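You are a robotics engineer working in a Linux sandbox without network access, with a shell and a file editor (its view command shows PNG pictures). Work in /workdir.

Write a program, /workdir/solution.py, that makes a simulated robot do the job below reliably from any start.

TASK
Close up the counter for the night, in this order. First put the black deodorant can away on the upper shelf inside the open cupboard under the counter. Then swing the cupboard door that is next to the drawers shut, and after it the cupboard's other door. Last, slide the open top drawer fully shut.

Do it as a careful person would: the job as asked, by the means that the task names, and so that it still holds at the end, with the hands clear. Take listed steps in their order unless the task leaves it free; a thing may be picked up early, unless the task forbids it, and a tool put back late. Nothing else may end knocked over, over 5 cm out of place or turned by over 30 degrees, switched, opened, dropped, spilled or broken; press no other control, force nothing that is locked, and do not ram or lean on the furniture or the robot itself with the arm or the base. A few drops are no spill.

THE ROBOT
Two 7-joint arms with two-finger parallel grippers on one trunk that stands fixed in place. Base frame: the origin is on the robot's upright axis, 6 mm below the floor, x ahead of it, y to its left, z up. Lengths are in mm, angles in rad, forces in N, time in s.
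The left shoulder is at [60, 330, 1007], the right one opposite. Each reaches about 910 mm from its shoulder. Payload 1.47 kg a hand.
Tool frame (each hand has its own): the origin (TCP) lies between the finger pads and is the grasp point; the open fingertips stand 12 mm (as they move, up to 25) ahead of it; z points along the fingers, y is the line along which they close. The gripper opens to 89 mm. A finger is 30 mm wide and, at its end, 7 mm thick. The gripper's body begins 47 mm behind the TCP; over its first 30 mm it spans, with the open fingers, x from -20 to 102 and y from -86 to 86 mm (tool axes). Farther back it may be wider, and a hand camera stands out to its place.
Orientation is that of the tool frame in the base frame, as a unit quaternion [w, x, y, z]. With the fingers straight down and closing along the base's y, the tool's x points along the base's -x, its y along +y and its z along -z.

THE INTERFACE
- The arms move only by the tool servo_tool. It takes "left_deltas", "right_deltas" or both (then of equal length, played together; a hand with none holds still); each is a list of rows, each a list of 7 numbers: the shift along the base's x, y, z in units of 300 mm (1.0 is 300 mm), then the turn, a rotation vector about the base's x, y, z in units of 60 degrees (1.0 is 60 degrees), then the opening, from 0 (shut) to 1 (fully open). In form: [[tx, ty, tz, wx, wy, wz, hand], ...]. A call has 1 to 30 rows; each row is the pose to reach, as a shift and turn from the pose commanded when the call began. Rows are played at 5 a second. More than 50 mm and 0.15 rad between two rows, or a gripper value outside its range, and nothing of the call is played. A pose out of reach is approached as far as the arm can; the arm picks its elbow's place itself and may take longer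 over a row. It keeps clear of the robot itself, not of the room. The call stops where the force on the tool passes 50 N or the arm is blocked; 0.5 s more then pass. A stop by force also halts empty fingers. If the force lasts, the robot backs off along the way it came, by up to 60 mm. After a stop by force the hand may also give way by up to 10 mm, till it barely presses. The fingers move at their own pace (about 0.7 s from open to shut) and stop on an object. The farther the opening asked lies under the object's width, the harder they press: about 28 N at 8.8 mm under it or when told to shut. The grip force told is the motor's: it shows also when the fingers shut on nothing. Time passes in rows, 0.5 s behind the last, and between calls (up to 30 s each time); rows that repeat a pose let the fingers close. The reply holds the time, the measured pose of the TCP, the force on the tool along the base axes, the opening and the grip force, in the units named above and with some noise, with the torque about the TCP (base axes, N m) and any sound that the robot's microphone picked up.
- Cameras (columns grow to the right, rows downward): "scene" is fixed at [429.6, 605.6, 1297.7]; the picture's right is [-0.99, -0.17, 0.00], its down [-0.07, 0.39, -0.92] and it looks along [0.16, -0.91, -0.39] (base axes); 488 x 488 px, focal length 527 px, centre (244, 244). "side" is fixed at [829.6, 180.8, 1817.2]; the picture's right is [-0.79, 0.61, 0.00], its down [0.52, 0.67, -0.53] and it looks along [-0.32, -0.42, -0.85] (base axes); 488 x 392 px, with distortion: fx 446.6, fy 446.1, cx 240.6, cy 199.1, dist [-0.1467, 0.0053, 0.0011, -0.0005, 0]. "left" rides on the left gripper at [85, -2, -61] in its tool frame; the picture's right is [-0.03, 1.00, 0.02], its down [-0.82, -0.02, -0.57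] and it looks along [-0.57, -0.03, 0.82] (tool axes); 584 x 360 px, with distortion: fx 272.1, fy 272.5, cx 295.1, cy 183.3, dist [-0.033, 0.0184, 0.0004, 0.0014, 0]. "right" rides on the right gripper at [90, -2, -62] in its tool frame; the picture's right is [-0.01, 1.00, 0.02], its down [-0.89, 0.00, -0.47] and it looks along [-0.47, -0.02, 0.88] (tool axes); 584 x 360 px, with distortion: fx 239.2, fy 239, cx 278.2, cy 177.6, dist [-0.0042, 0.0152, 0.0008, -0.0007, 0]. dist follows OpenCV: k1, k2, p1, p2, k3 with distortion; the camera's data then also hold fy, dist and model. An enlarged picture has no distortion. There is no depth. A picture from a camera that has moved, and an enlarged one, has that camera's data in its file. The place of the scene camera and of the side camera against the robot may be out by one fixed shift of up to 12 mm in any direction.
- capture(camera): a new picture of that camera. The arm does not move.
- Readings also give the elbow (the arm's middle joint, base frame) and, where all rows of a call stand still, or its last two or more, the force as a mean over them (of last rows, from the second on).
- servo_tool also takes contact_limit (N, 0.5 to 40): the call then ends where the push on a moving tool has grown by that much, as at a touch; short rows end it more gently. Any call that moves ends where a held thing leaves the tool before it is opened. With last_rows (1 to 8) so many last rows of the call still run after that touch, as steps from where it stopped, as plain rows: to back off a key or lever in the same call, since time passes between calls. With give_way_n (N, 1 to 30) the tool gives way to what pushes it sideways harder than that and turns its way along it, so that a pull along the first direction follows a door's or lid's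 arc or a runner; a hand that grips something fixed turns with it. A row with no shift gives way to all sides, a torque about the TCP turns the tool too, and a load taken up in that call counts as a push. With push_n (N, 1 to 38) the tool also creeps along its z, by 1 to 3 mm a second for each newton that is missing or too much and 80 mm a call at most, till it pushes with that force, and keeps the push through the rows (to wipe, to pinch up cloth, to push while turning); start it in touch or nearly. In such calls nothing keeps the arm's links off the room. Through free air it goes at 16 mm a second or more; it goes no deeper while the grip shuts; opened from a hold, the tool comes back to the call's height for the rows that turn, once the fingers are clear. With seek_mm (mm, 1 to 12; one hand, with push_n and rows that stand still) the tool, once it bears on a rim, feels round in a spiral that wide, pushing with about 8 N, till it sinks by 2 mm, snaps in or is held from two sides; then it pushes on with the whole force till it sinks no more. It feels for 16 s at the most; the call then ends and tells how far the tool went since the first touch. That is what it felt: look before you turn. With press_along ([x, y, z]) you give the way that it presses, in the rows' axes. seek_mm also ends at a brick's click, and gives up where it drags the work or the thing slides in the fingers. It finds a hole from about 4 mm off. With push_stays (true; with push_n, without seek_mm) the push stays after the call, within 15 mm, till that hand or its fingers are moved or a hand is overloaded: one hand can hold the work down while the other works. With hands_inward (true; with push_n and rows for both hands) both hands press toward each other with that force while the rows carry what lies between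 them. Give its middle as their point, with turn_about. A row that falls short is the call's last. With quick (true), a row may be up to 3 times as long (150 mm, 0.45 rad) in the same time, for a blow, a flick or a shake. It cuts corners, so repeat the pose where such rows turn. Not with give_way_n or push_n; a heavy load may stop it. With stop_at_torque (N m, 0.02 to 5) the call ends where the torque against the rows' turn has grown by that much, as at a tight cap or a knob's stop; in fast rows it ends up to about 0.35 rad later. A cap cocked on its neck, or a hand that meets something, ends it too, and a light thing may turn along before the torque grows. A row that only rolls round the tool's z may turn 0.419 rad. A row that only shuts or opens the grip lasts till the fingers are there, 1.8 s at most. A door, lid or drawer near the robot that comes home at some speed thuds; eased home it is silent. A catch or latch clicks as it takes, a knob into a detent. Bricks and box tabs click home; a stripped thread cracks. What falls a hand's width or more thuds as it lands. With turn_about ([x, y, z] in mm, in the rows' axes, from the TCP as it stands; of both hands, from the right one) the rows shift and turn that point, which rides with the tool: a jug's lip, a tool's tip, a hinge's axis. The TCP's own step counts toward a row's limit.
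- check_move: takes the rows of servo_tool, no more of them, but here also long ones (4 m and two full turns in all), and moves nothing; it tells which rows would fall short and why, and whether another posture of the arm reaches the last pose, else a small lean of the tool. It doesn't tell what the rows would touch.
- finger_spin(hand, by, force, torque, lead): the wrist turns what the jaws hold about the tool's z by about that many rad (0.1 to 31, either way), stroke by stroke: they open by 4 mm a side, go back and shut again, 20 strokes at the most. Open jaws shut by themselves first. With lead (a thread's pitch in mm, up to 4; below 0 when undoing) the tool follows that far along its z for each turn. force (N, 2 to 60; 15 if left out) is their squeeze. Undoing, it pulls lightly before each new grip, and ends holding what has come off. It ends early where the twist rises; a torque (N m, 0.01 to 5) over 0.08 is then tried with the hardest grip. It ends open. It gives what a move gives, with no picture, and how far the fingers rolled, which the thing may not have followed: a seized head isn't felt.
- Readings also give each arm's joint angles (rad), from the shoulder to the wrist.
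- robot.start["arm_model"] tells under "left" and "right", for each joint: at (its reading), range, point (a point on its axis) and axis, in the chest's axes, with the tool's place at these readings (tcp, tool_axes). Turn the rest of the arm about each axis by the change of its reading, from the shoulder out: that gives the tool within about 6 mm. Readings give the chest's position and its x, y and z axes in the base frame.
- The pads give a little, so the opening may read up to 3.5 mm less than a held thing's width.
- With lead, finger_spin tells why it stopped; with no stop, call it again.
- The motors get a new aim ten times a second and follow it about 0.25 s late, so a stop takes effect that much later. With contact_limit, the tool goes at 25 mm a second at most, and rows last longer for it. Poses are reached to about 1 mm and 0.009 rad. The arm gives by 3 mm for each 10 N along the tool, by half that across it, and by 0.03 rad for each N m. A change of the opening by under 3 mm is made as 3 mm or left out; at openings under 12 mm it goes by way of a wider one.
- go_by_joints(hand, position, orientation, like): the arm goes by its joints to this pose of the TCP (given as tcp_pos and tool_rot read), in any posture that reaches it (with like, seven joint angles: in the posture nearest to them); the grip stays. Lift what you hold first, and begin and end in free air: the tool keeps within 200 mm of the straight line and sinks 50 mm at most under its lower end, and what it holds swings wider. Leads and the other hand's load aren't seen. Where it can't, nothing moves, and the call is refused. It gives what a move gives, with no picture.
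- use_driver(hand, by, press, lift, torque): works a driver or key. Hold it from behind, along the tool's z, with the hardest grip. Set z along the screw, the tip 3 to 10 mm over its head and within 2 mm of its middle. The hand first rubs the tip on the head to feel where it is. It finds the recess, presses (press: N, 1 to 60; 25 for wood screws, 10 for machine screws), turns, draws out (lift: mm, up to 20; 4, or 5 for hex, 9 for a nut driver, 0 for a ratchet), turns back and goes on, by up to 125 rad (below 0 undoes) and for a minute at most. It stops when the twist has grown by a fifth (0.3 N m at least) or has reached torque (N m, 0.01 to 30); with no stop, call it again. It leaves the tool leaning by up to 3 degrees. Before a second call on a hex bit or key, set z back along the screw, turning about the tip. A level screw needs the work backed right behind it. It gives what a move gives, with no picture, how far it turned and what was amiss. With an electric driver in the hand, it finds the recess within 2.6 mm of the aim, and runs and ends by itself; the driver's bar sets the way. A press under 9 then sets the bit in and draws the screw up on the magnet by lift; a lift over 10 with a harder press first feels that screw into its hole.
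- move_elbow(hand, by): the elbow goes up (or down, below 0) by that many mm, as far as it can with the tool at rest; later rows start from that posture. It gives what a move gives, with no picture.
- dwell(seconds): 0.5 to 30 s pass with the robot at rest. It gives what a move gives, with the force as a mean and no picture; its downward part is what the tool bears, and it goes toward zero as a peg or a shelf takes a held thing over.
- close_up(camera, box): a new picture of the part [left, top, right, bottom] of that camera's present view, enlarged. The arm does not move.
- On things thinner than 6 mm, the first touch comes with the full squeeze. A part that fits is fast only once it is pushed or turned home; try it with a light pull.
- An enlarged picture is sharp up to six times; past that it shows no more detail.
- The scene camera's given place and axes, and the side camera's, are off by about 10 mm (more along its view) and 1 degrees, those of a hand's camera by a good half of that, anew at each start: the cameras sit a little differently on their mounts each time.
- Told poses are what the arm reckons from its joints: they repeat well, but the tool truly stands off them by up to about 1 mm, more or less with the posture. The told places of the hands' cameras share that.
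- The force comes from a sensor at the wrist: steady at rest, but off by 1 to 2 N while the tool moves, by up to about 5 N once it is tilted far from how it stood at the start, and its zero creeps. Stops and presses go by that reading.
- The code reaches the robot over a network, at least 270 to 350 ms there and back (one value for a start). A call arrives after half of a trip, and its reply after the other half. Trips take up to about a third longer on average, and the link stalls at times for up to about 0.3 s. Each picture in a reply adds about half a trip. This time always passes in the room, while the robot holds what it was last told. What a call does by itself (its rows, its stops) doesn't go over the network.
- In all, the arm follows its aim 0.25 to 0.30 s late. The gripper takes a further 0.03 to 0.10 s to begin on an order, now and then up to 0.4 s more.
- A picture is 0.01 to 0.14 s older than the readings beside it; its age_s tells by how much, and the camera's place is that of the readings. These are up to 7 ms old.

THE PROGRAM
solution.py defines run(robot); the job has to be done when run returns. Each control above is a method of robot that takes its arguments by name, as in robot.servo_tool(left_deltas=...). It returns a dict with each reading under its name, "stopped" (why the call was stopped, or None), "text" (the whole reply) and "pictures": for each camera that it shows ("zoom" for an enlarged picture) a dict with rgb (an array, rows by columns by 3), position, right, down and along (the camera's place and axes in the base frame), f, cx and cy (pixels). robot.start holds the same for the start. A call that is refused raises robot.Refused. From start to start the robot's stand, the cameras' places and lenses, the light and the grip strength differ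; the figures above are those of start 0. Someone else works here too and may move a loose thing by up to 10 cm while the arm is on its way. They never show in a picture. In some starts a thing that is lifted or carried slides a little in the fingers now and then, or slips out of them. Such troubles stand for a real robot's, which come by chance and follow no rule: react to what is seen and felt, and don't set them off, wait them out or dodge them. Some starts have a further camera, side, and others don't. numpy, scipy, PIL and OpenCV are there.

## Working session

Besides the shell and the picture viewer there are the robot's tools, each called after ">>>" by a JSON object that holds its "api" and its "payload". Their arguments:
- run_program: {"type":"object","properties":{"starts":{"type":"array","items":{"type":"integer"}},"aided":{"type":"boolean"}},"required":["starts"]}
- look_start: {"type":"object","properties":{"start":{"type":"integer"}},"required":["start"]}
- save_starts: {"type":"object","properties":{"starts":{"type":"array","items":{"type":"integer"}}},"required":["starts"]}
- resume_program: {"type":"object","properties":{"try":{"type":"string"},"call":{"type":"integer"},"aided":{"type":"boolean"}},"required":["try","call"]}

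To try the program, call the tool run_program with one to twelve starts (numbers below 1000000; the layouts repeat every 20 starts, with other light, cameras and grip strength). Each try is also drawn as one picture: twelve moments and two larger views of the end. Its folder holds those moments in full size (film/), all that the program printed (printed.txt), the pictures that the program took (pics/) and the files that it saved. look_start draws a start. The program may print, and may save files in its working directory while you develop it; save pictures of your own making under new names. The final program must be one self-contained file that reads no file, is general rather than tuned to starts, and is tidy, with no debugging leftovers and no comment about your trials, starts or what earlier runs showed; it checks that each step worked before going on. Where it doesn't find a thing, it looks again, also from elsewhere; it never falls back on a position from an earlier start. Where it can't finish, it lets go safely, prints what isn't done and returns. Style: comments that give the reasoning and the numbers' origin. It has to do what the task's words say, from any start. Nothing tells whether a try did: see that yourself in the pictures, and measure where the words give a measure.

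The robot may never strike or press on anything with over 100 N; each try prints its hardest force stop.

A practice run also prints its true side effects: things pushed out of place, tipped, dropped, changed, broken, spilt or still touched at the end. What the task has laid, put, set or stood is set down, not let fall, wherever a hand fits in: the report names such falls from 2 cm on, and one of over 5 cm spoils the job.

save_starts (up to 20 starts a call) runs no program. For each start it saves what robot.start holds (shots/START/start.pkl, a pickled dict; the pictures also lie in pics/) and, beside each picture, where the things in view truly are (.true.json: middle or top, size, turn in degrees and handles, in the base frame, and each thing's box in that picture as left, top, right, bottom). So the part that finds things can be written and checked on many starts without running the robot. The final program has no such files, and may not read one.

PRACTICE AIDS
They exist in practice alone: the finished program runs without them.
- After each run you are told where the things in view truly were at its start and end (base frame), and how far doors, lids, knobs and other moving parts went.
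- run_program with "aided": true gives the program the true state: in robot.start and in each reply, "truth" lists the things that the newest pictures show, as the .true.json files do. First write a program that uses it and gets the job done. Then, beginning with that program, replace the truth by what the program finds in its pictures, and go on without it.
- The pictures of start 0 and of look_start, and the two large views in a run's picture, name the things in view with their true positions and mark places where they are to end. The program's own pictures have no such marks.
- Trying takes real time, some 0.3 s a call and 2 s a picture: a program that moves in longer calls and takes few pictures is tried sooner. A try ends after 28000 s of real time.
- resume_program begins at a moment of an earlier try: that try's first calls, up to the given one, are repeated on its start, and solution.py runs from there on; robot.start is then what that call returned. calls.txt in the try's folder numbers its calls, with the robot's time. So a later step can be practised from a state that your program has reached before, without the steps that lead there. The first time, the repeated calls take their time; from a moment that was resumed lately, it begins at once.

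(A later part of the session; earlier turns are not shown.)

View /workdir/out/a.png

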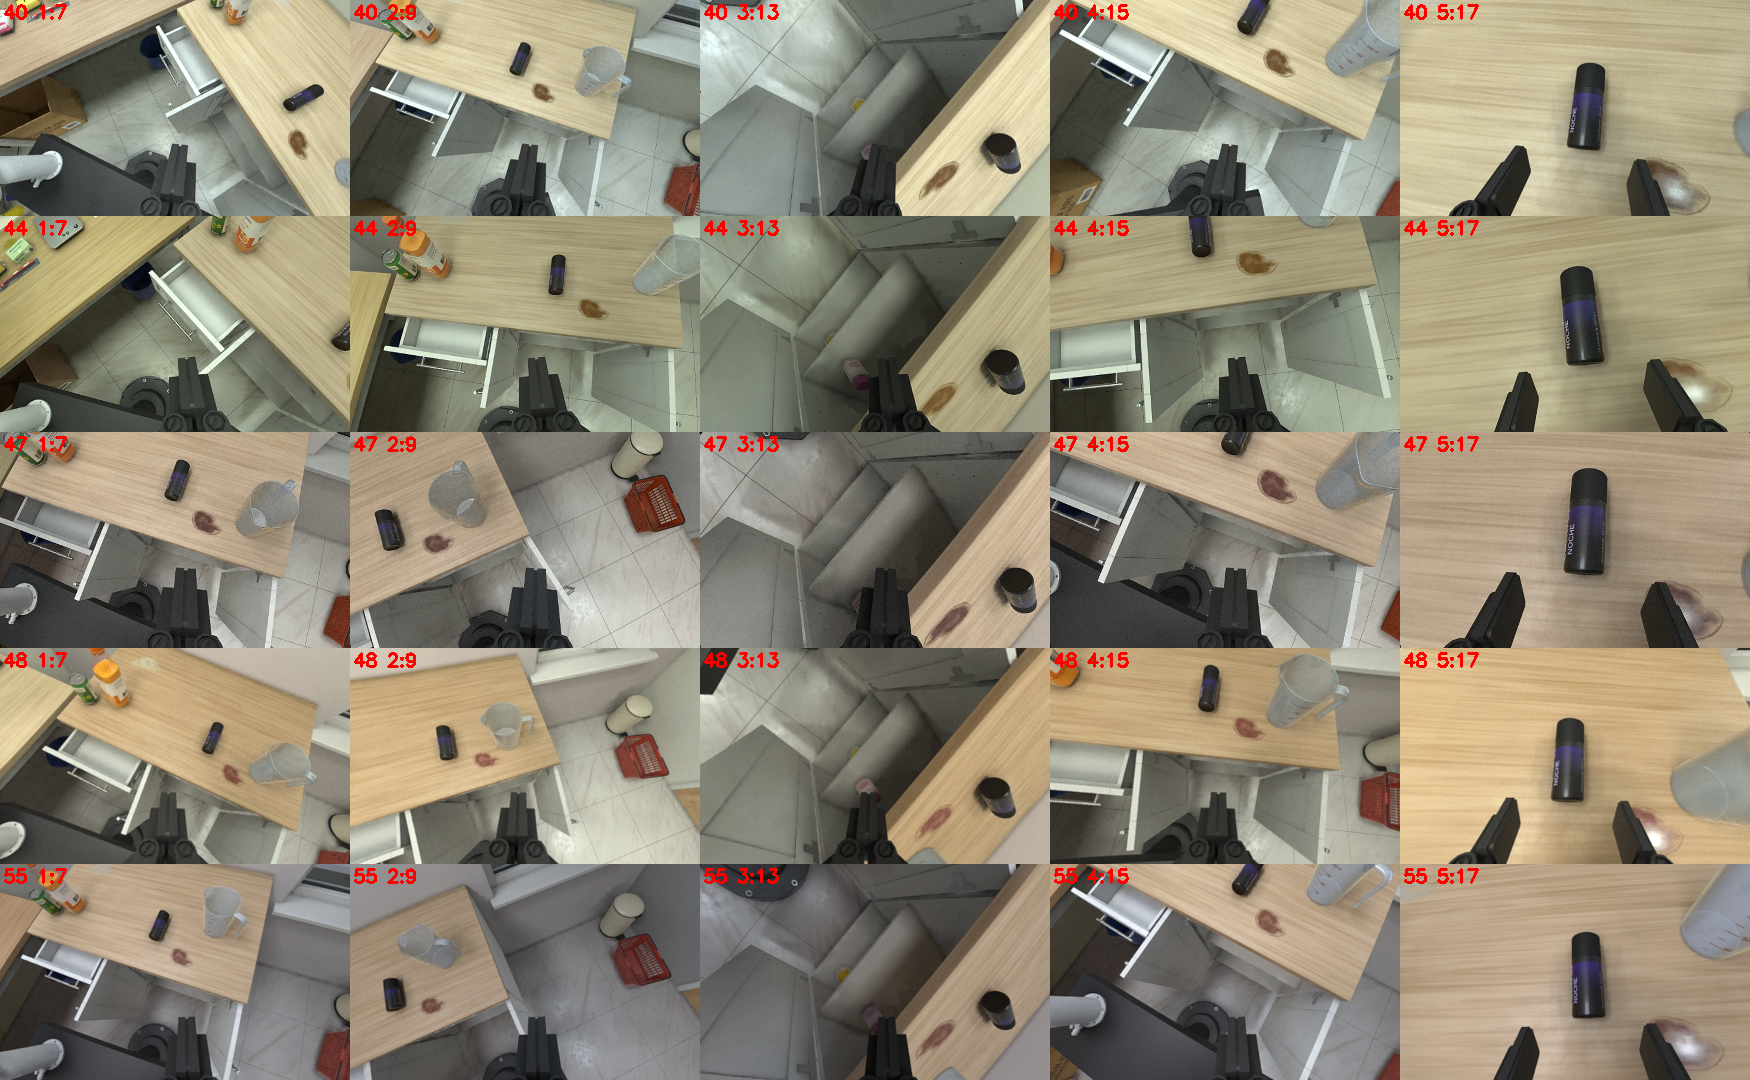

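```bash
cd /workdir/dev && ls -la . src && cat src/*.py
```

```text
.:
total 108
drwxr-xr-x 3 agent agent  4096 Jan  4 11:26 .
drwxr-xr-x 8 agent agent  4096 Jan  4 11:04 ..
-rw-r--r-- 1 agent agent  7792 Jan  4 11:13 aided.py
-rw-r--r-- 1 agent agent  2397 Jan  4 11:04 exp_head.py
-rw-r--r-- 1 agent agent  1034 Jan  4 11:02 frame.py
-rw-r--r-- 1 agent agent  2181 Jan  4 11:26 gather.py
-rw-r--r-- 1 agent agent  2111 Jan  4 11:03 lib.py
-rw-r--r-- 1 agent agent   865 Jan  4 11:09 load.py
-rw-r--r-- 1 agent agent   660 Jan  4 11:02 mont.py
-rw-r--r-- 1 agent agent   726 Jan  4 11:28 pics.py
-rw-r--r-- 1 agent agent 13158 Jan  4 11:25 sol.py
drwxr-xr-x 2 agent agent  4096 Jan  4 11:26 src
-rw-r--r-- 1 agent agent   704 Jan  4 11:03 t1.py
-rw-r--r-- 1 agent agent   995 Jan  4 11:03 t2.py
-rw-r--r-- 1 agent agent  1269 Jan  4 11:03 t3.py
-rw-r--r-- 1 agent agent  1345 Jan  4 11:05 t4.py
-rw-r--r-- 1 agent agent   866 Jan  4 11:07 t5.py
-rw-r--r-- 1 agent agent   766 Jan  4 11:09 t6.py
-rw-r--r-- 1 agent agent  1115 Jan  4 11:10 t7.py
-rw-r--r-- 1 agent agent   723 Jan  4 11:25 t8.py
-rw-r--r-- 1 agent agent  1447 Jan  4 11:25 t9.py
-rw-r--r-- 1 agent agent   690 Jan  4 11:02 truth.py
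-rw-r--r-- 1 agent agent   506 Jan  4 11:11 wrap.py

src:
total 32
drwxr-xr-x 2 agent agent 4096 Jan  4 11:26 .
drwxr-xr-x 3 agent agent 4096 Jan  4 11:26 ..
-rw-r--r-- 1 agent agent 5468 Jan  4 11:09 10_head.py
-rw-r--r-- 1 agent agent 4835 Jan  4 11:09 20_arm.py
-rw-r--r-- 1 agent agent  506 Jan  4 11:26 25_view.py
-rw-r--r-- 1 agent agent 3378 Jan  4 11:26 30_hand.py
"""Close up the counter: can onto the upper shelf, both doors shut, drawer shut."""
import itertools

import cv2
import numpy as np
from scipy import ndimage
from scipy.optimize import least_squares
from scipy.spatial.transform import Rotation

UP = np.array([0.0, 0.0, 1.0])

WORKTOP = ((-20, -310, -30), (600, 710, 0))
SHELF = ((35, -277, -398), (559, 277, -380))
HINGE_V = 297.5
DOOR_WIDTH = 296.0
FRONT_TOP, DOOR_FOOT, FRONT_THICK = -33.0, -748.0, 19.0
DRAWER_V, DRAWER_FOOT = (302.0, 698.0), -175.0
LEFT, RIGHT = 1, -1

TIP_AHEAD = 25.0
FINGER_HALF = 15.0
FULL_OPENING = 89.0


class Unfinished(Exception):
    """A step cannot be done; the message says why."""


def turn(rotvec):
    return Rotation.from_rotvec(rotvec).as_matrix()


def turn_between(start, end):
    return Rotation.from_matrix(end @ start.T).as_rotvec()


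def level(heading):
    """The level unit vector of a heading (rad from the x axis)."""
    return np.array([np.cos(heading), np.sin(heading), 0.0])


def heading_of(vector):
    return np.arctan2(vector[1], vector[0])


def aim(heading, tilt_deg):
    """Tool axes with the fingers swung from straight down toward a heading, camera on top."""
    tilt = np.radians(tilt_deg)
    z = np.sin(tilt) * level(heading) - np.cos(tilt) * UP
    x = np.cos(tilt) * level(heading) + np.sin(tilt) * UP
    return np.column_stack([x, np.cross(z, x), z])


def in_steps(poses, step_mm, step_rad):
    """The poses after the first, with poses put between them so that no step is longer than given."""
    steps = []
    for (p0, r0), (p1, r1) in zip(poses, poses[1:]):
        swing = turn_between(r0, r1)
        count = int(np.ceil(max(np.linalg.norm(p1 - p0) / step_mm, np.linalg.norm(swing) / step_rad, 1e-6)))
        steps += [(p0 + (p1 - p0) * s, turn(swing * s) @ r0) for s in np.arange(1, count + 1) / count]
    return steps


class Box:
    """A box from corner `low` to corner `high` in a frame whose axes are the rows of `axes`."""

    def __init__(self, origin, axes, low, high):
        self.origin, self.axes = np.asarray(origin, float), np.asarray(axes, float)
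        self.low, self.high = np.asarray(low, float), np.asarray(high, float)

    def to_base(self, points):
        return self.origin + np.asarray(points, float) @ self.axes

    def from_base(self, points):
        return (points - self.origin) @ self.axes.T

    def distance(self, points):
        local = self.from_base(points)
        outside = np.maximum(self.low - local, local - self.high)
        return np.linalg.norm(np.maximum(outside, 0), axis=-1) + np.minimum(outside.max(axis=-1), 0)

    def hides(self, eye, points):
        """Whether the box, less a skin of 0.5 mm so that it spares its own edges, is in the line of sight."""
        start = self.from_base(eye)
        way = self.from_base(points) - start + 1e-9
        a, b = (self.low + 0.5 - start) / way, (self.high - 0.5 - start) / way
        enters, leaves = np.minimum(a, b).max(axis=-1), np.maximum(a, b).min(axis=-1)
        return (enters < leaves) & (enters < 1) & (leaves > 0)


class Counter:
    """Where the counter stands and how far its doors (rad) and its top drawer (mm) are open."""

    def __init__(self, origin, yaw, doors, drawer):
        self.origin, self.yaw = np.array(origin, float), yaw
        self.doors, self.drawer = dict(doors), drawer
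        self.axes = np.array([level(yaw), level(yaw + np.pi / 2), UP])

    def to_base(self, points):
        return self.origin + np.asarray(points, float) @ self.axes

    def from_base(self, points):
        return (points - self.origin) @ self.axes.T

    def box(self, low, high):
        return Box(self.origin, self.axes, low, high)

    def door(self, side, angle=None):
        """A door's leaf; its axes run from the hinge to the free edge, out of its front, and up."""
        angle = self.doors[side] if angle is None else angle
        sin, cos = np.sin(angle), np.cos(angle)
        axes = np.array([[-sin, -side * cos, 0], [-cos, side * sin, 0], UP]) @ self.axes
        return Box(self.to_base([0, side * HINGE_V, 0]), axes, (0, -FRONT_THICK, DOOR_FOOT), (DOOR_WIDTH, 0, FRONT_TOP))

    def drawer_front(self, out=None):
        """The drawer's front; its axes run along it, out of it, and up, like a door's."""
        out = self.drawer if out is None else out
        axes = np.array([[0, 1, 0], [-1, 0, 0], UP]) @ self.axes
        return Box(self.to_base([-out, DRAWER_V[0], 0]), axes,
                   (0, -FRONT_THICK, DRAWER_FOOT), (DRAWER_V[1] - DRAWER_V[0], 0, FRONT_TOP))

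    def parts(self):
        """Every part that the arm could meet, by name."""
        parts = {
            "worktop": self.box(*WORKTOP),
            "top rail": self.box((20, -300, -50), (120, 300, -30)),
            "shelf": self.box(*SHELF),
            "end wall": self.box((20, -300, -750), (580, -280, -30)),
            "drawer unit": self.box((20, 280, -750), (580, 700, -30)),
            "lower drawers": self.box((-45, 302, -750), (20, 698, DRAWER_FOOT)),
            "drawer": self.box((-self.drawer, DRAWER_V[0], DRAWER_FOOT), (20, DRAWER_V[1], FRONT_TOP)),
            "drawer handle": self.box((-self.drawer - 45, 385, -110), (-self.drawer, 615, -96)),
        }
        for side, name in ((LEFT, "left door"), (RIGHT, "right door")):
            leaf = parts[name] = self.door(side)
            parts[name + " handle"] = Box(leaf.origin, leaf.axes, (254, 0, -243), (267, 45, -62))
        return parts


ARM_BALLS = (
    (1, (0, 85, 0), 50), (1, (0, 85, 65), 48), (1, (0, 88, 125), 48), (1, (0, 0, 125), 50),
    (2, (0, 0, 200), 46), (2, (25, 15, 245), 46), (2, (52, 35, 293), 50),
    (3, (52, -65, 293), 50), (3, (15, -68, 335), 45), (3, (-25, -68, 375), 45), (3, (-25, 0, 375), 47),
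    (3, (-25, 0, 420), 44), (4, (-25, 0, 460), 43), (4, (-25, 0, 495), 43), (4, (-25, -40, 540), 37),
    (4, (-25, -60, 590), 37), (4, (-25, -55, 635), 43), (5, (-25, 25, 635), 45), (5, (-101, 0, 635), 47),
    (5, (-101, 0, 690), 43))
HAND_BALLS = (
    ((0, 0, -145), 43), ((0, 20, -105), 40), ((0, -20, -105), 40), ((0, 30, -68), 24), ((0, -30, -68), 24),
    ((0, 58, -58), 20), ((0, -58, -58), 20), ((-38, 0, -92), 22), ((62, 0, -92), 12), ((98, 0, -70), 24))


class ArmModel:
    """Foretells the joint angles along a path, and how near the links then come to things."""

    def __init__(self, start, hand):
        model = start["arm_model"][hand]
        chest, chest_axes = np.array(start["chest position"]), np.array(start["chest axes"])
        self.at, self.range = np.array(model["at"]), np.array(model["range"])
        self.points = chest + np.array(model["point"]) @ chest_axes
        self.axes = np.array(model["axis"]) @ chest_axes
        self.axes /= np.linalg.norm(self.axes, axis=1, keepdims=True)
        self.tcp = chest + np.array(model["tcp"]) @ chest_axes
        self.tool = (np.array(model["tool_axes"]) @ chest_axes).T
        self.shoulder = self.points[0]
        self.cross = np.array([np.cross(np.eye(3), axis) for axis in self.axes])
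        turns, shifts = self.links(np.zeros(7))
        balls = [(link, turns[link].T @ (self.shoulder + at - shifts[link]), size) for link, at, size in ARM_BALLS]
        balls += [(6, self.tcp + self.tool @ at, size) for at, size in HAND_BALLS]
        self.ball_link, self.ball_at, self.ball_size = (np.array(column) for column in zip(*balls))

    def links(self, joints):
        """Each link's turn and shift from where it was at the start."""
        change = (joints - self.at)[:, None, None]
        own = np.eye(3) + np.sin(change) * self.cross + (1 - np.cos(change)) * (self.cross @ self.cross)
        shifts = self.points - np.einsum("nij,nj->ni", own, self.points)
        for i in range(1, 7):
            shifts[i] = shifts[i - 1] + own[i - 1] @ shifts[i]
            own[i] = own[i - 1] @ own[i]
        return own, shifts

    def solve(self, joints, pose):
        """The joint angles of a nearby pose by the least joint motion, or None if it is out of reach."""
        for _ in range(25):
            turns, shifts = self.links(joints)
            tcp = turns[6] @ self.tcp + shifts[6]
            rest = pose[1] @ (turns[6] @ self.tool).T
            error = np.concatenate([(pose[0] - tcp) / 300, 0.5 * (rest - rest.T)[[2, 0, 1], [1, 2, 0]]])
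            if error @ error < 1e-6:
                return joints
            axes = np.einsum("nij,nj->ni", turns, self.axes)
            levers = tcp - np.einsum("nij,nj->ni", turns, self.points) - shifts
            jacobian = np.hstack([np.cross(axes, levers) / 300, axes]).T
            joints = joints + jacobian.T @ np.linalg.solve(jacobian @ jacobian.T + 1e-3 * np.eye(6), error)
        return None

    def trace(self, joints, poses):
        """The joint angles along a path that begins at poses[0], or None if a joint would reach its end."""
        trace = []
        for pose in in_steps(poses, 25, 0.1):
            joints = self.solve(joints, pose)
            if joints is None or np.any(joints < self.range[:, 0] + 0.1) or np.any(joints > self.range[:, 1] - 0.1):
                return None
            trace.append(joints)
        return np.array(trace)

    def balls(self, trace):
        centres = []
        for joints in trace:
            turns, shifts = self.links(joints)
            centres.append(np.einsum("nij,nj->ni", turns[self.ball_link], self.ball_at) + shifts[self.ball_link])
        return np.array(centres)

    def gaps(self, trace, boxes):
        centres = self.balls(trace)
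        gaps = {name: (box.distance(centres) - self.ball_size).min() for name, box in {**boxes, **STAND}.items()}
        outer, inner = self.ball_link >= 4, self.ball_link <= 1
        apart = np.linalg.norm(centres[:, outer, None] - centres[:, None, inner], axis=-1)
        gaps["self"] = (apart - self.ball_size[outer, None] - self.ball_size[inner]).min()
        column = Box(self.shoulder, np.eye(3), (0, 0, -267), (0, 0, 0))
        gaps["column"] = (column.distance(centres[:, outer]) - self.ball_size[outer] - 52).min()
        return gaps


STAND = {"plate": Box((0, 0, 0), np.eye(3), (-120, -480, 690), (170, 480, 740)),
         "mast": Box((0, 0, 0), np.eye(3), (-90, -28, 740), (-34, 28, 1450)),
         "head": Box((0, 0, 0), np.eye(3), (-100, -100, 1430), (30, 100, 1580))}


class View:
    """A hand camera's picture, with the camera's seat on the tool and the tool's pose."""

    def __init__(self, hand, picture):
        self.hand, self.opening = hand.name, float(hand.read("gripper_width"))
        self.tcp, self.tool = hand.pose
        self.rgb = np.asarray(picture["rgb"], np.float32)
        self.mount_place = self.tool.T @ (picture["position"] - self.tcp)
        self.mount_axes = self.tool.T @ np.column_stack([picture[key] for key in ("right", "down", "along")])


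class Hand:
    """One arm: its latest readings, and moves along paths of poses (place, tool axes)."""

    def __init__(self, robot, name):
        self.robot, self.name = robot, name
        self.readings = robot.start
        self.model = ArmModel(robot.start, name)
        self.opening = float(self.read("gripper_width"))
        self.first_view = View(self, robot.start["pictures"][name])

    def read(self, what):
        return np.array(self.readings[f"{self.name}_{what}"], float)

    @property
    def pose(self):
        return self.read("tcp_pos"), Rotation.from_quat(np.roll(self.read("tool_rot"), -1)).as_matrix()

    @property
    def joints(self):
        return self.read("joint angles")

    def rows(self, poses):
        place, axes = self.pose
        grip = float(np.clip(self.opening / FULL_OPENING, 0, 1))
        return [[*((p - place) / 300).tolist(), *(turn_between(axes, r) / (np.pi / 3)).tolist(), grip]
                for p, r in poses]

    def play(self, poses, **options):
        for first in range(0, len(poses), 30):
            rows = {f"{self.name}_deltas": self.rows(poses[first:first + 30])}
            self.readings = self.robot.servo_tool(**rows, **options)
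            if self.readings["stopped"]:
                return self.readings["stopped"]
        return None

    def follow(self, poses, speed=150.0, **options):
        """Goes through the poses at that speed (mm/s). Gives why the move was stopped, or None."""
        steps = in_steps([self.pose, *poses], speed / 5, min(0.14, speed / 1200))
        return self.play(steps + steps[-1:], **options)

    def move(self, poses, speed=150.0):
        stopped = self.follow(poses, speed)
        if stopped:
            raise Unfinished(f"the {self.name} arm was stopped ({stopped})")

    def set_opening(self, width):
        self.opening = width
        return self.play([self.pose] * 3)

    def raise_elbow(self, by=200):
        self.readings = self.robot.move_elbow(hand=self.name, by=by)

    def look(self):
        return View(self, self.robot.capture(camera=self.name)["pictures"][self.name])

    def pose_to_see(self, eye, target, roll):
        """The pose that puts the camera at `eye`, aimed at `target` and rolled about its line of sight."""
        sight = target - eye
        camera = aim(heading_of(sight), np.degrees(np.arctan2(np.hypot(*sight[:2]), -sight[2])))
        camera = camera @ turn([0, 0, roll + np.pi / 2])
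        axes = camera @ self.first_view.mount_axes.T
        return eye - axes @ self.first_view.mount_place, axes

    def room(self, path, boxes):
        trace = self.model.trace(self.joints, [self.pose, *path])
        if trace is None:
            return -np.inf
        gaps = self.model.gaps(trace, boxes)
        jump = np.abs(np.diff(trace, axis=0, prepend=[self.joints])).max()
        self.dbg = (sorted((round(float(v)), k) for k, v in gaps.items())[:2], round(float(jump), 2), trace[-1])
        return min(gaps.values()) - 50 * max(0, jump - 0.2)

    def best_path(self, paths, boxes, enough=35):
        best, most = None, -np.inf
        for i, path in enumerate(paths):
            room = self.room(path, boxes)
            if room > most:
                best, most, dbg = path, room, (i, self.dbg)
            if most >= enough:
                break
        print('best', round(most), dbg)
        return best
```

```bash
cd /workdir/dev && cat aided.py gather.py wrap.py load.py lib.py pics.py
```

```text
def things(r):
    t = r['truth']; return {x['name']: x for x in (t['things'] if isinstance(t, dict) else t)}

def tip_pose(front, along, height, axes, gap=0.0):
    """The pose in which the shut fingers' foremost corner is `gap` off a front, their end's middle at that place."""
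    out = front.axes[1]
    stand_off = FINGER_HALF * abs(out @ axes[:, 0]) + 7 * abs(out @ axes[:, 1])
    return front.to_base([along, stand_off + gap, height]) - TIP_AHEAD * axes[:, 2], axes

def lean(heading, toward, tilt):
    return turn(np.radians(tilt) * np.cross(level(toward), UP)) @ aim(heading, 0)

def run(robot):
    T = things(robot.start)
    L = np.array(T['left stock cupboard door']['pivot']); R = np.array(T['right stock cupboard door']['pivot'])
    c = Counter((L + R) / 2 + [0, 0, 390.5], heading_of(L - R) - np.pi / 2, {LEFT: np.radians(T['left stock cupboard door']['now']), RIGHT: np.radians(T['right stock cupboard door']['now'])}, T['top drawer unit drawer']['now'])
    B = c.to_base
    left, right = Hand(robot, 'left'), Hand(robot, 'right')
    left.opening = right.opening = 0
    p, r = left.pose
    left.move([(np.array([p[0], p[1], max(p[2], 1200)]), r), (np.array([350, 400, 1330.]), aim(np.pi - 0.3, 0))], 200)
    left.picture()
    S = right.model.shoulder; sh = c.from_base(S)
    sg = -np.sign(right.joints[6]); p, r = right.pose
    right.play([(p, r @ turn([0, 0, sg * a])) for a in np.linspace(0, np.pi, 11)]); print(right.joints)
    right.move([(S + 320 * level(0) + 150 * UP, aim(0, 20))], 200); right.raise_elbow(); right.raise_elbow()
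    for h in (0.35, -0.65):
        right.move([(S + 320 * level(h) + 310 * UP, aim(h, 45))], 200); right.picture(); print(right.joints)
    h = heading_of(B([0, 50, 0]) - S)
    right.move([(S + 290 * level(h) + 150 * UP, aim(h, 45))], 200); right.picture(); print(right.joints)
    right.move([(S + 350 * level(h) + 310 * UP, aim(h, 45))], 200); print(right.joints)
    def home():
        right.move([(S + 330 * level(h) + 120 * UP, aim(h, 15))], 200); right.raise_elbow()
    T.update(things(robot.capture(camera='right')))
    for k in range(2):
        mid = np.array(T['deodorant can']['centre']); hd = np.radians(T['deodorant can']['yaw'] - 90); rad = T['deodorant can']['size'][0] / 2
        if np.cos(hd - c.yaw) < 0: hd += np.pi
        A = aim(hd, 48); g = mid - level(hd) * (T['deodorant can']['size'][2] / 2 - 38); g[2] = c.origin[2] + 31
        right.move([(g - 90 * A[:, 2] + 20 * UP, A)])
        T.update(things(robot.capture(camera='right')))
        right.set_opening(78)
    print(right.follow([(g - 45 * A[:, 2], A), (g, A)], 25, contact_limit=6))
    right.picture()
    print(right.follow([(g - 30 * UP, A)], 10, contact_limit=4), 'touch', c.from_base(right.pose[0]), right.read('ft_force'))
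    right.move([(g, A)], 40)
    right.set_opening(0); print(right.read('gripper_width'), right.read('finger_force'), right.read('ft_force'))
    right.picture()
    right.move([(g + 100 * UP, A)], 80); right.picture(); print(right.read('ft_force'))
    parts = c.parts(); parts.pop('shelf')
    def entry(v, h2, p1, h1):
        return [(B([-30, (v + p1[1]) / 2, -280]), aim((h1 + h2) / 2, 35)), (B([115, v, -315]), aim(h2, 48)), (B([115, v, -349]), aim(h2, 48))]
    cands = []
    for v, ud, dv, dh in itertools.product([40, 100], [-180, -165], [-40, 0, 40], [-10, 0, 10]):
        vd = sh[1] + (v - sh[1]) * (ud - sh[0]) / (115 - sh[0]) + dv
        h1 = heading_of(B([ud, vd, 0]) - S) + np.radians(dh)
        cands.append(((v, ud, dv, dh), [(B([ud + 60, vd, 140]), aim(h1, 20)), (B([ud, vd, 110]), aim(h1, 8)), (B([ud, vd, -60]), aim(h1, 5)), (B([ud + 20, vd, -190]), aim(h1, 12))] + entry(v, c.yaw, [ud, vd], h1)))
    down = right.best_path(cands, parts)[:4]
    right.move(down, 120); right.picture()
    p1 = c.from_base(right.pose[0]); h1 = heading_of(right.pose[1][:, 0])
    inn = right.best_path([((v, dh), entry(v, c.yaw + np.radians(dh), p1, h1)) for v in (40, 70, 100) for dh in (-10, 0, 10)], parts)
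    right.move(inn[:1], 100); right.picture()
    right.move(inn[1:2], 80); right.picture()
    print(right.follow([(inn[2][0] - 20 * UP, inn[2][1])], 15, contact_limit=4), 'shelf', c.from_base(right.pose[0]), right.read('ft_force'), right.joints)
    right.set_opening(75); p, A = right.pose
    right.move([(p - 50 * A[:, 2], A)], 50); right.picture()
    right.move(inn[:1], 100); right.picture()
    right.move(down[:0:-1], 150)
    for side in (LEFT, RIGHT):
        name = 'left door' if side == LEFT else 'right door'
        home(); print('home', c.from_base(right.pose[0]))
        parts = c.parts(); parts.pop(name); parts.pop(name + ' handle')
        def sweep(tilt0, tw, h0, h1):
            path = []
            a0 = c.doors[side] + np.radians(6)
            for a in np.linspace(a0, np.radians(6), 20):
                d = np.degrees(a)
                s = np.interp(d, [10, 90], [1, 0])
                r0 = lean(c.yaw + h0, c.yaw + tw, tilt0); r1 = aim(c.yaw + h1, 50)
                A = turn(turn_between(r0, r1) * s) @ r0
                along = np.interp(d, [45, 70], [222, 260 if side == LEFT else 222]); low = np.interp(d, [20, 45], [-75, -52])
                path.append(tip_pose(c.door(side, a), along, low + FINGER_HALF * abs(A[2, 0]) + 7 * abs(A[2, 1]), A))
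            return [(path[0][0] + 130 * UP, path[0][1]), (path[0][0] + 35 * UP, path[0][1])] + path
        path = right.best_path([((t, tw, h0, h1), sweep(t, -side * tw, h0, h1)) for t, tw in ((0, 0), (15, 0), (20, 1.57), (20, 2.4)) for h0 in (0, side * 0.8) for h1 in (0, 0.35 * side)], parts)
        right.opening = 0
        right.move(path[:2]); right.picture()
        print(right.follow(path[2:3], 25, contact_limit=5))
        for i in range(3, len(path), 3):
            right.move(path[i:i + 3], 80); T.update(things(right.readings)); print(name, right.read('ft_force'), T[name[:-4] + 'stock cupboard door']['now'])
        p, A = right.pose
        for k in range(1, 10):
            s = right.follow([(p + c.axes[0] * 3.5 * k, A)], 15, contact_limit=15); T.update(things(right.readings))
            print(c.from_base(right.pose[0] + A @ [15, 0, 25]), c.axes @ right.read('ft_force'), T[name[:-4] + 'stock cupboard door']['now'], s, [l for l in right.readings['text'].split('\n') if 'sound' in l or 'heard' in l])
            if s: break
        right.move([(p - 60 * A[:, 2], A)], 100); right.picture()
        right.move([(p - c.axes[0] * 70 + 200 * UP, aim(c.yaw, 25))])
        c.doors[side] = 0
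    home()
    parts = c.parts(); parts.pop('drawer'); parts.pop('drawer handle')
    def push(along, t0, hh):
        A0 = aim(c.yaw + hh, t0); A = aim(c.yaw + hh, 55)
        a = tip_pose(c.drawer_front(), along, -66, A0, 30)
        return [(a[0] + 150 * UP, A0), a, tip_pose(c.drawer_front(25), along, -70, A)]
    path = right.best_path([((a, t, hh), push(a, t, hh)) for a in (45,) for t in (25, 40) for hh in (0.3, 0.6)], parts)
    right.move(path[:2]); right.picture()
    for q in in_steps(path[1:], 40, 1):
        right.move([q], 80); T.update(things(right.readings)); print('drawer', c.axes @ right.read('ft_force'), T['top drawer unit drawer']['now'])
    p, A = right.pose
    for k in range(1, 11):
        s = right.follow([(p + c.axes[0] * 3.5 * k, A)], 15, contact_limit=15); T.update(things(right.readings))
        print(c.from_base(right.pose[0] + A @ [15, 0, 25]), c.axes @ right.read('ft_force'), T['top drawer unit drawer']['now'], s, [l for l in right.readings['text'].split('\n') if 'sound' in l or 'heard' in l])
        if s: break
    right.move([(p - 60 * A[:, 2], A)], 100); right.picture()
    right.move([(p - c.axes[0] * 70 + 200 * UP, aim(c.yaw, 25))])
    right.move([(S + 300 * level(h) + 250 * UP, aim(h, 45))], 200); right.picture(); left.picture()


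def things(r):
    t = r['truth']; return {x['name']: x for x in (t['things'] if isinstance(t, dict) else t)}

def run(robot):
    T = things(robot.start)
    L = np.array(T['left stock cupboard door']['pivot']); R = np.array(T['right stock cupboard door']['pivot'])
    c = Counter((L + R) / 2 + [0, 0, 390.5], heading_of(L - R) - np.pi / 2, {LEFT: np.radians(T['left stock cupboard door']['now']), RIGHT: np.radians(T['right stock cupboard door']['now'])}, T['top drawer unit drawer']['now'])
    B = c.to_base
    left, right = Hand(robot, 'left'), Hand(robot, 'right')
    left.opening = right.opening = 0
    p, r = left.pose
    left.move(left.best_path([[(p + 30 * UP, r), (np.array([350, 400, 1320.]), aim(np.pi + h, 0))] for h in (-0.6, -0.3, 0, 0.3)], {}), 200)
    left.look()
    S = right.model.shoulder; sh = c.from_base(S)
    sg = -np.sign(right.joints[6]); p, r = right.pose
    right.play([(p, r @ turn([0, 0, sg * a])) for a in np.linspace(0, np.pi, 11)])
    right.move([(S + 320 * level(0) + 150 * UP, aim(0, 20))], 200); right.raise_elbow()
    for h in (0.3, -0.45):
        right.move([(S + 320 * level(h) + 310 * UP, aim(h, 45))], 200); right.look()
    h = heading_of(B([0, 50, 0]) - S)
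    right.move([(S + 330 * level(h) + 150 * UP, aim(h, 15))], 200); right.raise_elbow(); print(right.joints)
    right.move(right.best_path([[right.pose_to_see(B([-230, v, z]), B([120, 0, -380]), np.radians(a))] for z in (130, 170) for a in (-130, 130, -100, 100) for v in (0, 60, -60)], c.parts()), 200)
    right.look()
    right.move([(S + 300 * level(h) + 170 * UP, aim(h, 40))], 200); right.look(); print(right.joints)
    mid = np.array(T['deodorant can']['centre']); hd = c.yaw
    A = aim(hd, 48); g = mid - level(hd) * 18; g[2] = c.origin[2] + 31
    right.opening = 78
    right.move([(g - 90 * A[:, 2] + 30 * UP, A)]); right.look()
    for n, k, r in robot._log:
        if 'truth' in r: T.update(things(r))
    for n in T:
        if 'centre' in T[n] and 'size' in T[n] and (T[n]['centre'][2] < 880 or 'deodorant can' in n) and 'cap' not in n: print(n, c.from_base(np.array(T[n]['centre'])).round(), T[n]['size'], round(T[n]['yaw'] - np.degrees(c.yaw)))


import pickle as _pk, time as _time
np.set_printoptions(precision=2, suppress=True, linewidth=200)
class _Log:
    def __init__(s, robot):
        s._r = robot; s.start = robot.start; s.Refused = robot.Refused; s._log = [('start', {}, robot.start)]
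    def __getattr__(s, n):
        def f(**k):
            r = getattr(s._r, n)(**k); s._log.append((n, k, r)); return r
        return f
_run = run
def run(robot):
    r = _Log(robot)
    try: _run(r)
    finally: _pk.dump(r._log, open('log.pkl', 'wb'))
import glob,types,sys,pickle
import numpy as np
from truth import *
from frame import cabframe
np.set_printoptions(precision=2,suppress=True,linewidth=220)
src=''.join(open(f).read() for f in sorted(glob.glob('/workdir/dev/src/*.py')))
open('/workdir/dev/sol.py','w').write(src)
import sol
from sol import *
def true_counter(T):
    if not isinstance(T,dict) or 'things' in T: T={t['name']:t for t in (T['things'] if isinstance(T,dict) else T)}
    o,M,w=cabframe(T)
    return Counter(o+[0,0,390.5],np.arctan2(M[0,1],M[0,0]),{LEFT:np.radians(T['left stock cupboard door']['now']),RIGHT:np.radians(T['right stock cupboard door']['now'])},T['top drawer unit drawer']['now'])
def fkpose(m,q):
    R,t=m.links(np.array(q,float));return R[6]@m.tcp+t[6],R[6]@m.tool
def worst(g,n=4): return ' '.join('%s %.0f'%(k,v) for k,v in sorted(g.items(),key=lambda kv:kv[1])[:n])
import numpy as np, cv2
from scipy.spatial.transform import Rotation as Rot
def project(p,P):
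    P=np.atleast_2d(P)-p['position']
    z=P@p['along'];x=P@p['right']/z;y=P@p['down']/z
    k1,k2,p1,p2,k3=p['dist'] if p.get('dist') is not None else (0,0,0,0,0)
    r2=x*x+y*y;g=1+k1*r2+k2*r2**2+k3*r2**3
    xd=x*g+2*p1*x*y+p2*(r2+2*x*x);yd=y*g+p1*(r2+2*y*y)+2*p2*x*y
    return np.c_[p['f']*xd+p['cx'],p.get('fy',p['f'])*yd+p['cy']],(z>20)&(r2<3)
def ray(p,uv):
    K=np.array([[p['f'],0,p['cx']],[0,p.get('fy',p['f']),p['cy']],[0,0,1.]])
    d=np.array(p['dist'],float) if p.get('dist') is not None else np.zeros(5)
    n=cv2.undistortPoints(np.array(uv,float).reshape(-1,1,2),K,d).reshape(-1,2)
    return n[:,:1]*p['right']+n[:,1:]*p['down']+p['along']
def onz(p,uv,z):
    r=ray(p,uv);return p['position']+r*((z-p['position'][2])/r[:,2:])
def line(im,p,a,b,sc=1,col=(0,0,255)):
    t=np.linspace(0,1,40)[:,None];uv,ok=project(p,np.array(a)*(1-t)+np.array(b)*t)
    for i in range(39):
        if ok[i] and ok[i+1] and i%2==0: cv2.line(im,tuple((uv[i]*sc*16-8).astype(int).tolist()),tuple((uv[i+1]*sc*16-8).astype(int).tolist()),col,1,cv2.LINE_AA,4)
def boxedges(lo,hi):
    E=[]
    for ax in range(3):
        for i in (0,1):
            for j in (0,1):
                a=np.array(lo,float);o=[k for k in range(3) if k!=ax]
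                a[o[0]]=(lo,hi)[i][o[0]];a[o[1]]=(lo,hi)[j][o[1]];b=a.copy();b[ax]=hi[ax];E.append((a,b))
    return E
def bgr(p,sc=1):
    return cv2.resize(np.ascontiguousarray(p['rgb'][...,::-1]).astype(np.uint8),None,fx=sc,fy=sc,interpolation=cv2.INTER_CUBIC)
def mont(ims,nc):
    H=max(i.shape[0] for i in ims);W=max(i.shape[1] for i in ims);nr=(len(ims)+nc-1)//nc
    M=np.zeros((H*nr,W*nc,3),np.uint8)
    for k,i in enumerate(ims): M[k//nc*H:k//nc*H+i.shape[0],k%nc*W:k%nc*W+i.shape[1]]=i
    return M
def fk(m,q):
    R=np.eye(3);t=np.zeros(3);out=[]
    for i in range(7):
        a=np.array(m['axis'][i]);a/=np.linalg.norm(a);p=np.array(m['point'][i])
        r=Rot.from_rotvec(a*(q[i]-m['at'][i])).as_matrix()
        t=t+R@(p-r@p);R=R@r;out.append((R,t))
    return out
import sys,pickle,glob
from lib import *
def logs(run): return [(f.split('/')[-2],pickle.load(open(f,'rb'))) for f in sorted(glob.glob(f'/workdir/runs/{run}*/log.pkl'))]
if __name__=='__main__':
    sc=float(sys.argv[2]);ims=[]
    for name,L in logs(sys.argv[1]):
        P=[(i,r['pictures'][k['camera']]) for i,(n,k,r) in enumerate(L) if n=='capture']
        sel=eval(sys.argv[3]) if len(sys.argv)>3 else range(len(P))
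        for j in sel:
            if j>=len(P) or not P: continue
            im=bgr(P[j][1],sc);cv2.putText(im,f'{name[9:]} {j}:{P[j][0]}',(3,18),0,0.6,(0,0,255),2);ims.append(im)
    cv2.imwrite('/workdir/out/a.png',mont(ims,int(sys.argv[4]) if len(sys.argv)>4 else max(1,int(1900//ims[0].shape[1]))))
```

```bash
cd /workdir/dev && python3 pics.py 007 0.8 "[1,2,3,4]" 4; cat truth.py frame.py; cat ../start0/pics/000_right.json
```

```text
import json,glob,pickle,numpy as np
def truth(s):
    T={}
    for f in glob.glob(f'/workdir/shots/{s}/pics/*.true.json'):
        for t in json.load(open(f))['things']:
            t=dict(t);t.pop('box',None);T[t['name']]=t
    return T
def start(s): return pickle.load(open(f'/workdir/shots/{s}/start.pkl','rb'))
if __name__=='__main__':
  for s in range(20):
    T=truth(s);d=start(s)
    print('==',s,'L',d['left_tcp_pos'],'R',d['right_tcp_pos'],d['right_tool_rot'],'scene',d['pictures']['scene']['position'],d['pictures']['scene']['along'], d['chest position'])
    for n,t in sorted(T.items()):
        print('  ',n,{k:v for k,v in t.items() if k not in('name','moves','shut_open')})
from truth import *
np.set_printoptions(precision=0,suppress=True)
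def cabframe(T):
    L=np.array(T['left stock cupboard door']['pivot']);R=np.array(T['right stock cupboard door']['pivot'])
    o=(L+R)/2; v=(L-R);w=np.linalg.norm(v);v/=w; u=np.array([v[1],-v[0],0])
    return o,np.array([u,v,[0,0,1]]),w
if __name__=='__main__':
  for s in range(20):
    T=truth(s);o,M,w=cabframe(T)
    f=lambda p:M@(np.array(p)-o)
    print(s,'o',o,'yaw %.1f'%np.degrees(np.arctan2(M[0,1],M[0,0])),'w %.0f'%w,'can',f(T['deodorant can']['centre']),'foot',T['deodorant can']['foot_top_z'][0]-o[2],'drawer h',f(T['top drawer unit drawer']['handles'][0]),T['top drawer unit drawer']['now'],'shR',f([60,-330,1007]),'shL',f([60,330,1007]),'jug',f(T['measuring jug']['centre']) if 'measuring jug' in T else '')
  T=truth(4);o,M,w=cabframe(T)
  for n in ['left stock cupboard door','right stock cupboard door']: print(f(T[n]['centre']),f(T[n]['handles'][0]),f(T[n]['pivot']))
  T=truth(0);o,M,w=cabframe(T);print(f(T['top stock cupboard shelf']['top']))
{"position": [283.7, -474.3, 1194.9], "right": [0.0113, 0.9997, -0.0194], "down": [0.8858, -0.001, 0.4642], "along": [0.4641, -0.0224, -0.8856], "f": 239.2, "cx": 278.2, "cy": 177.6, "fy": 239.0, "dist": [-0.0042, 0.0152, 0.0008, -0.0007, 0], "model": "radial", "age_s": 0.076}
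```

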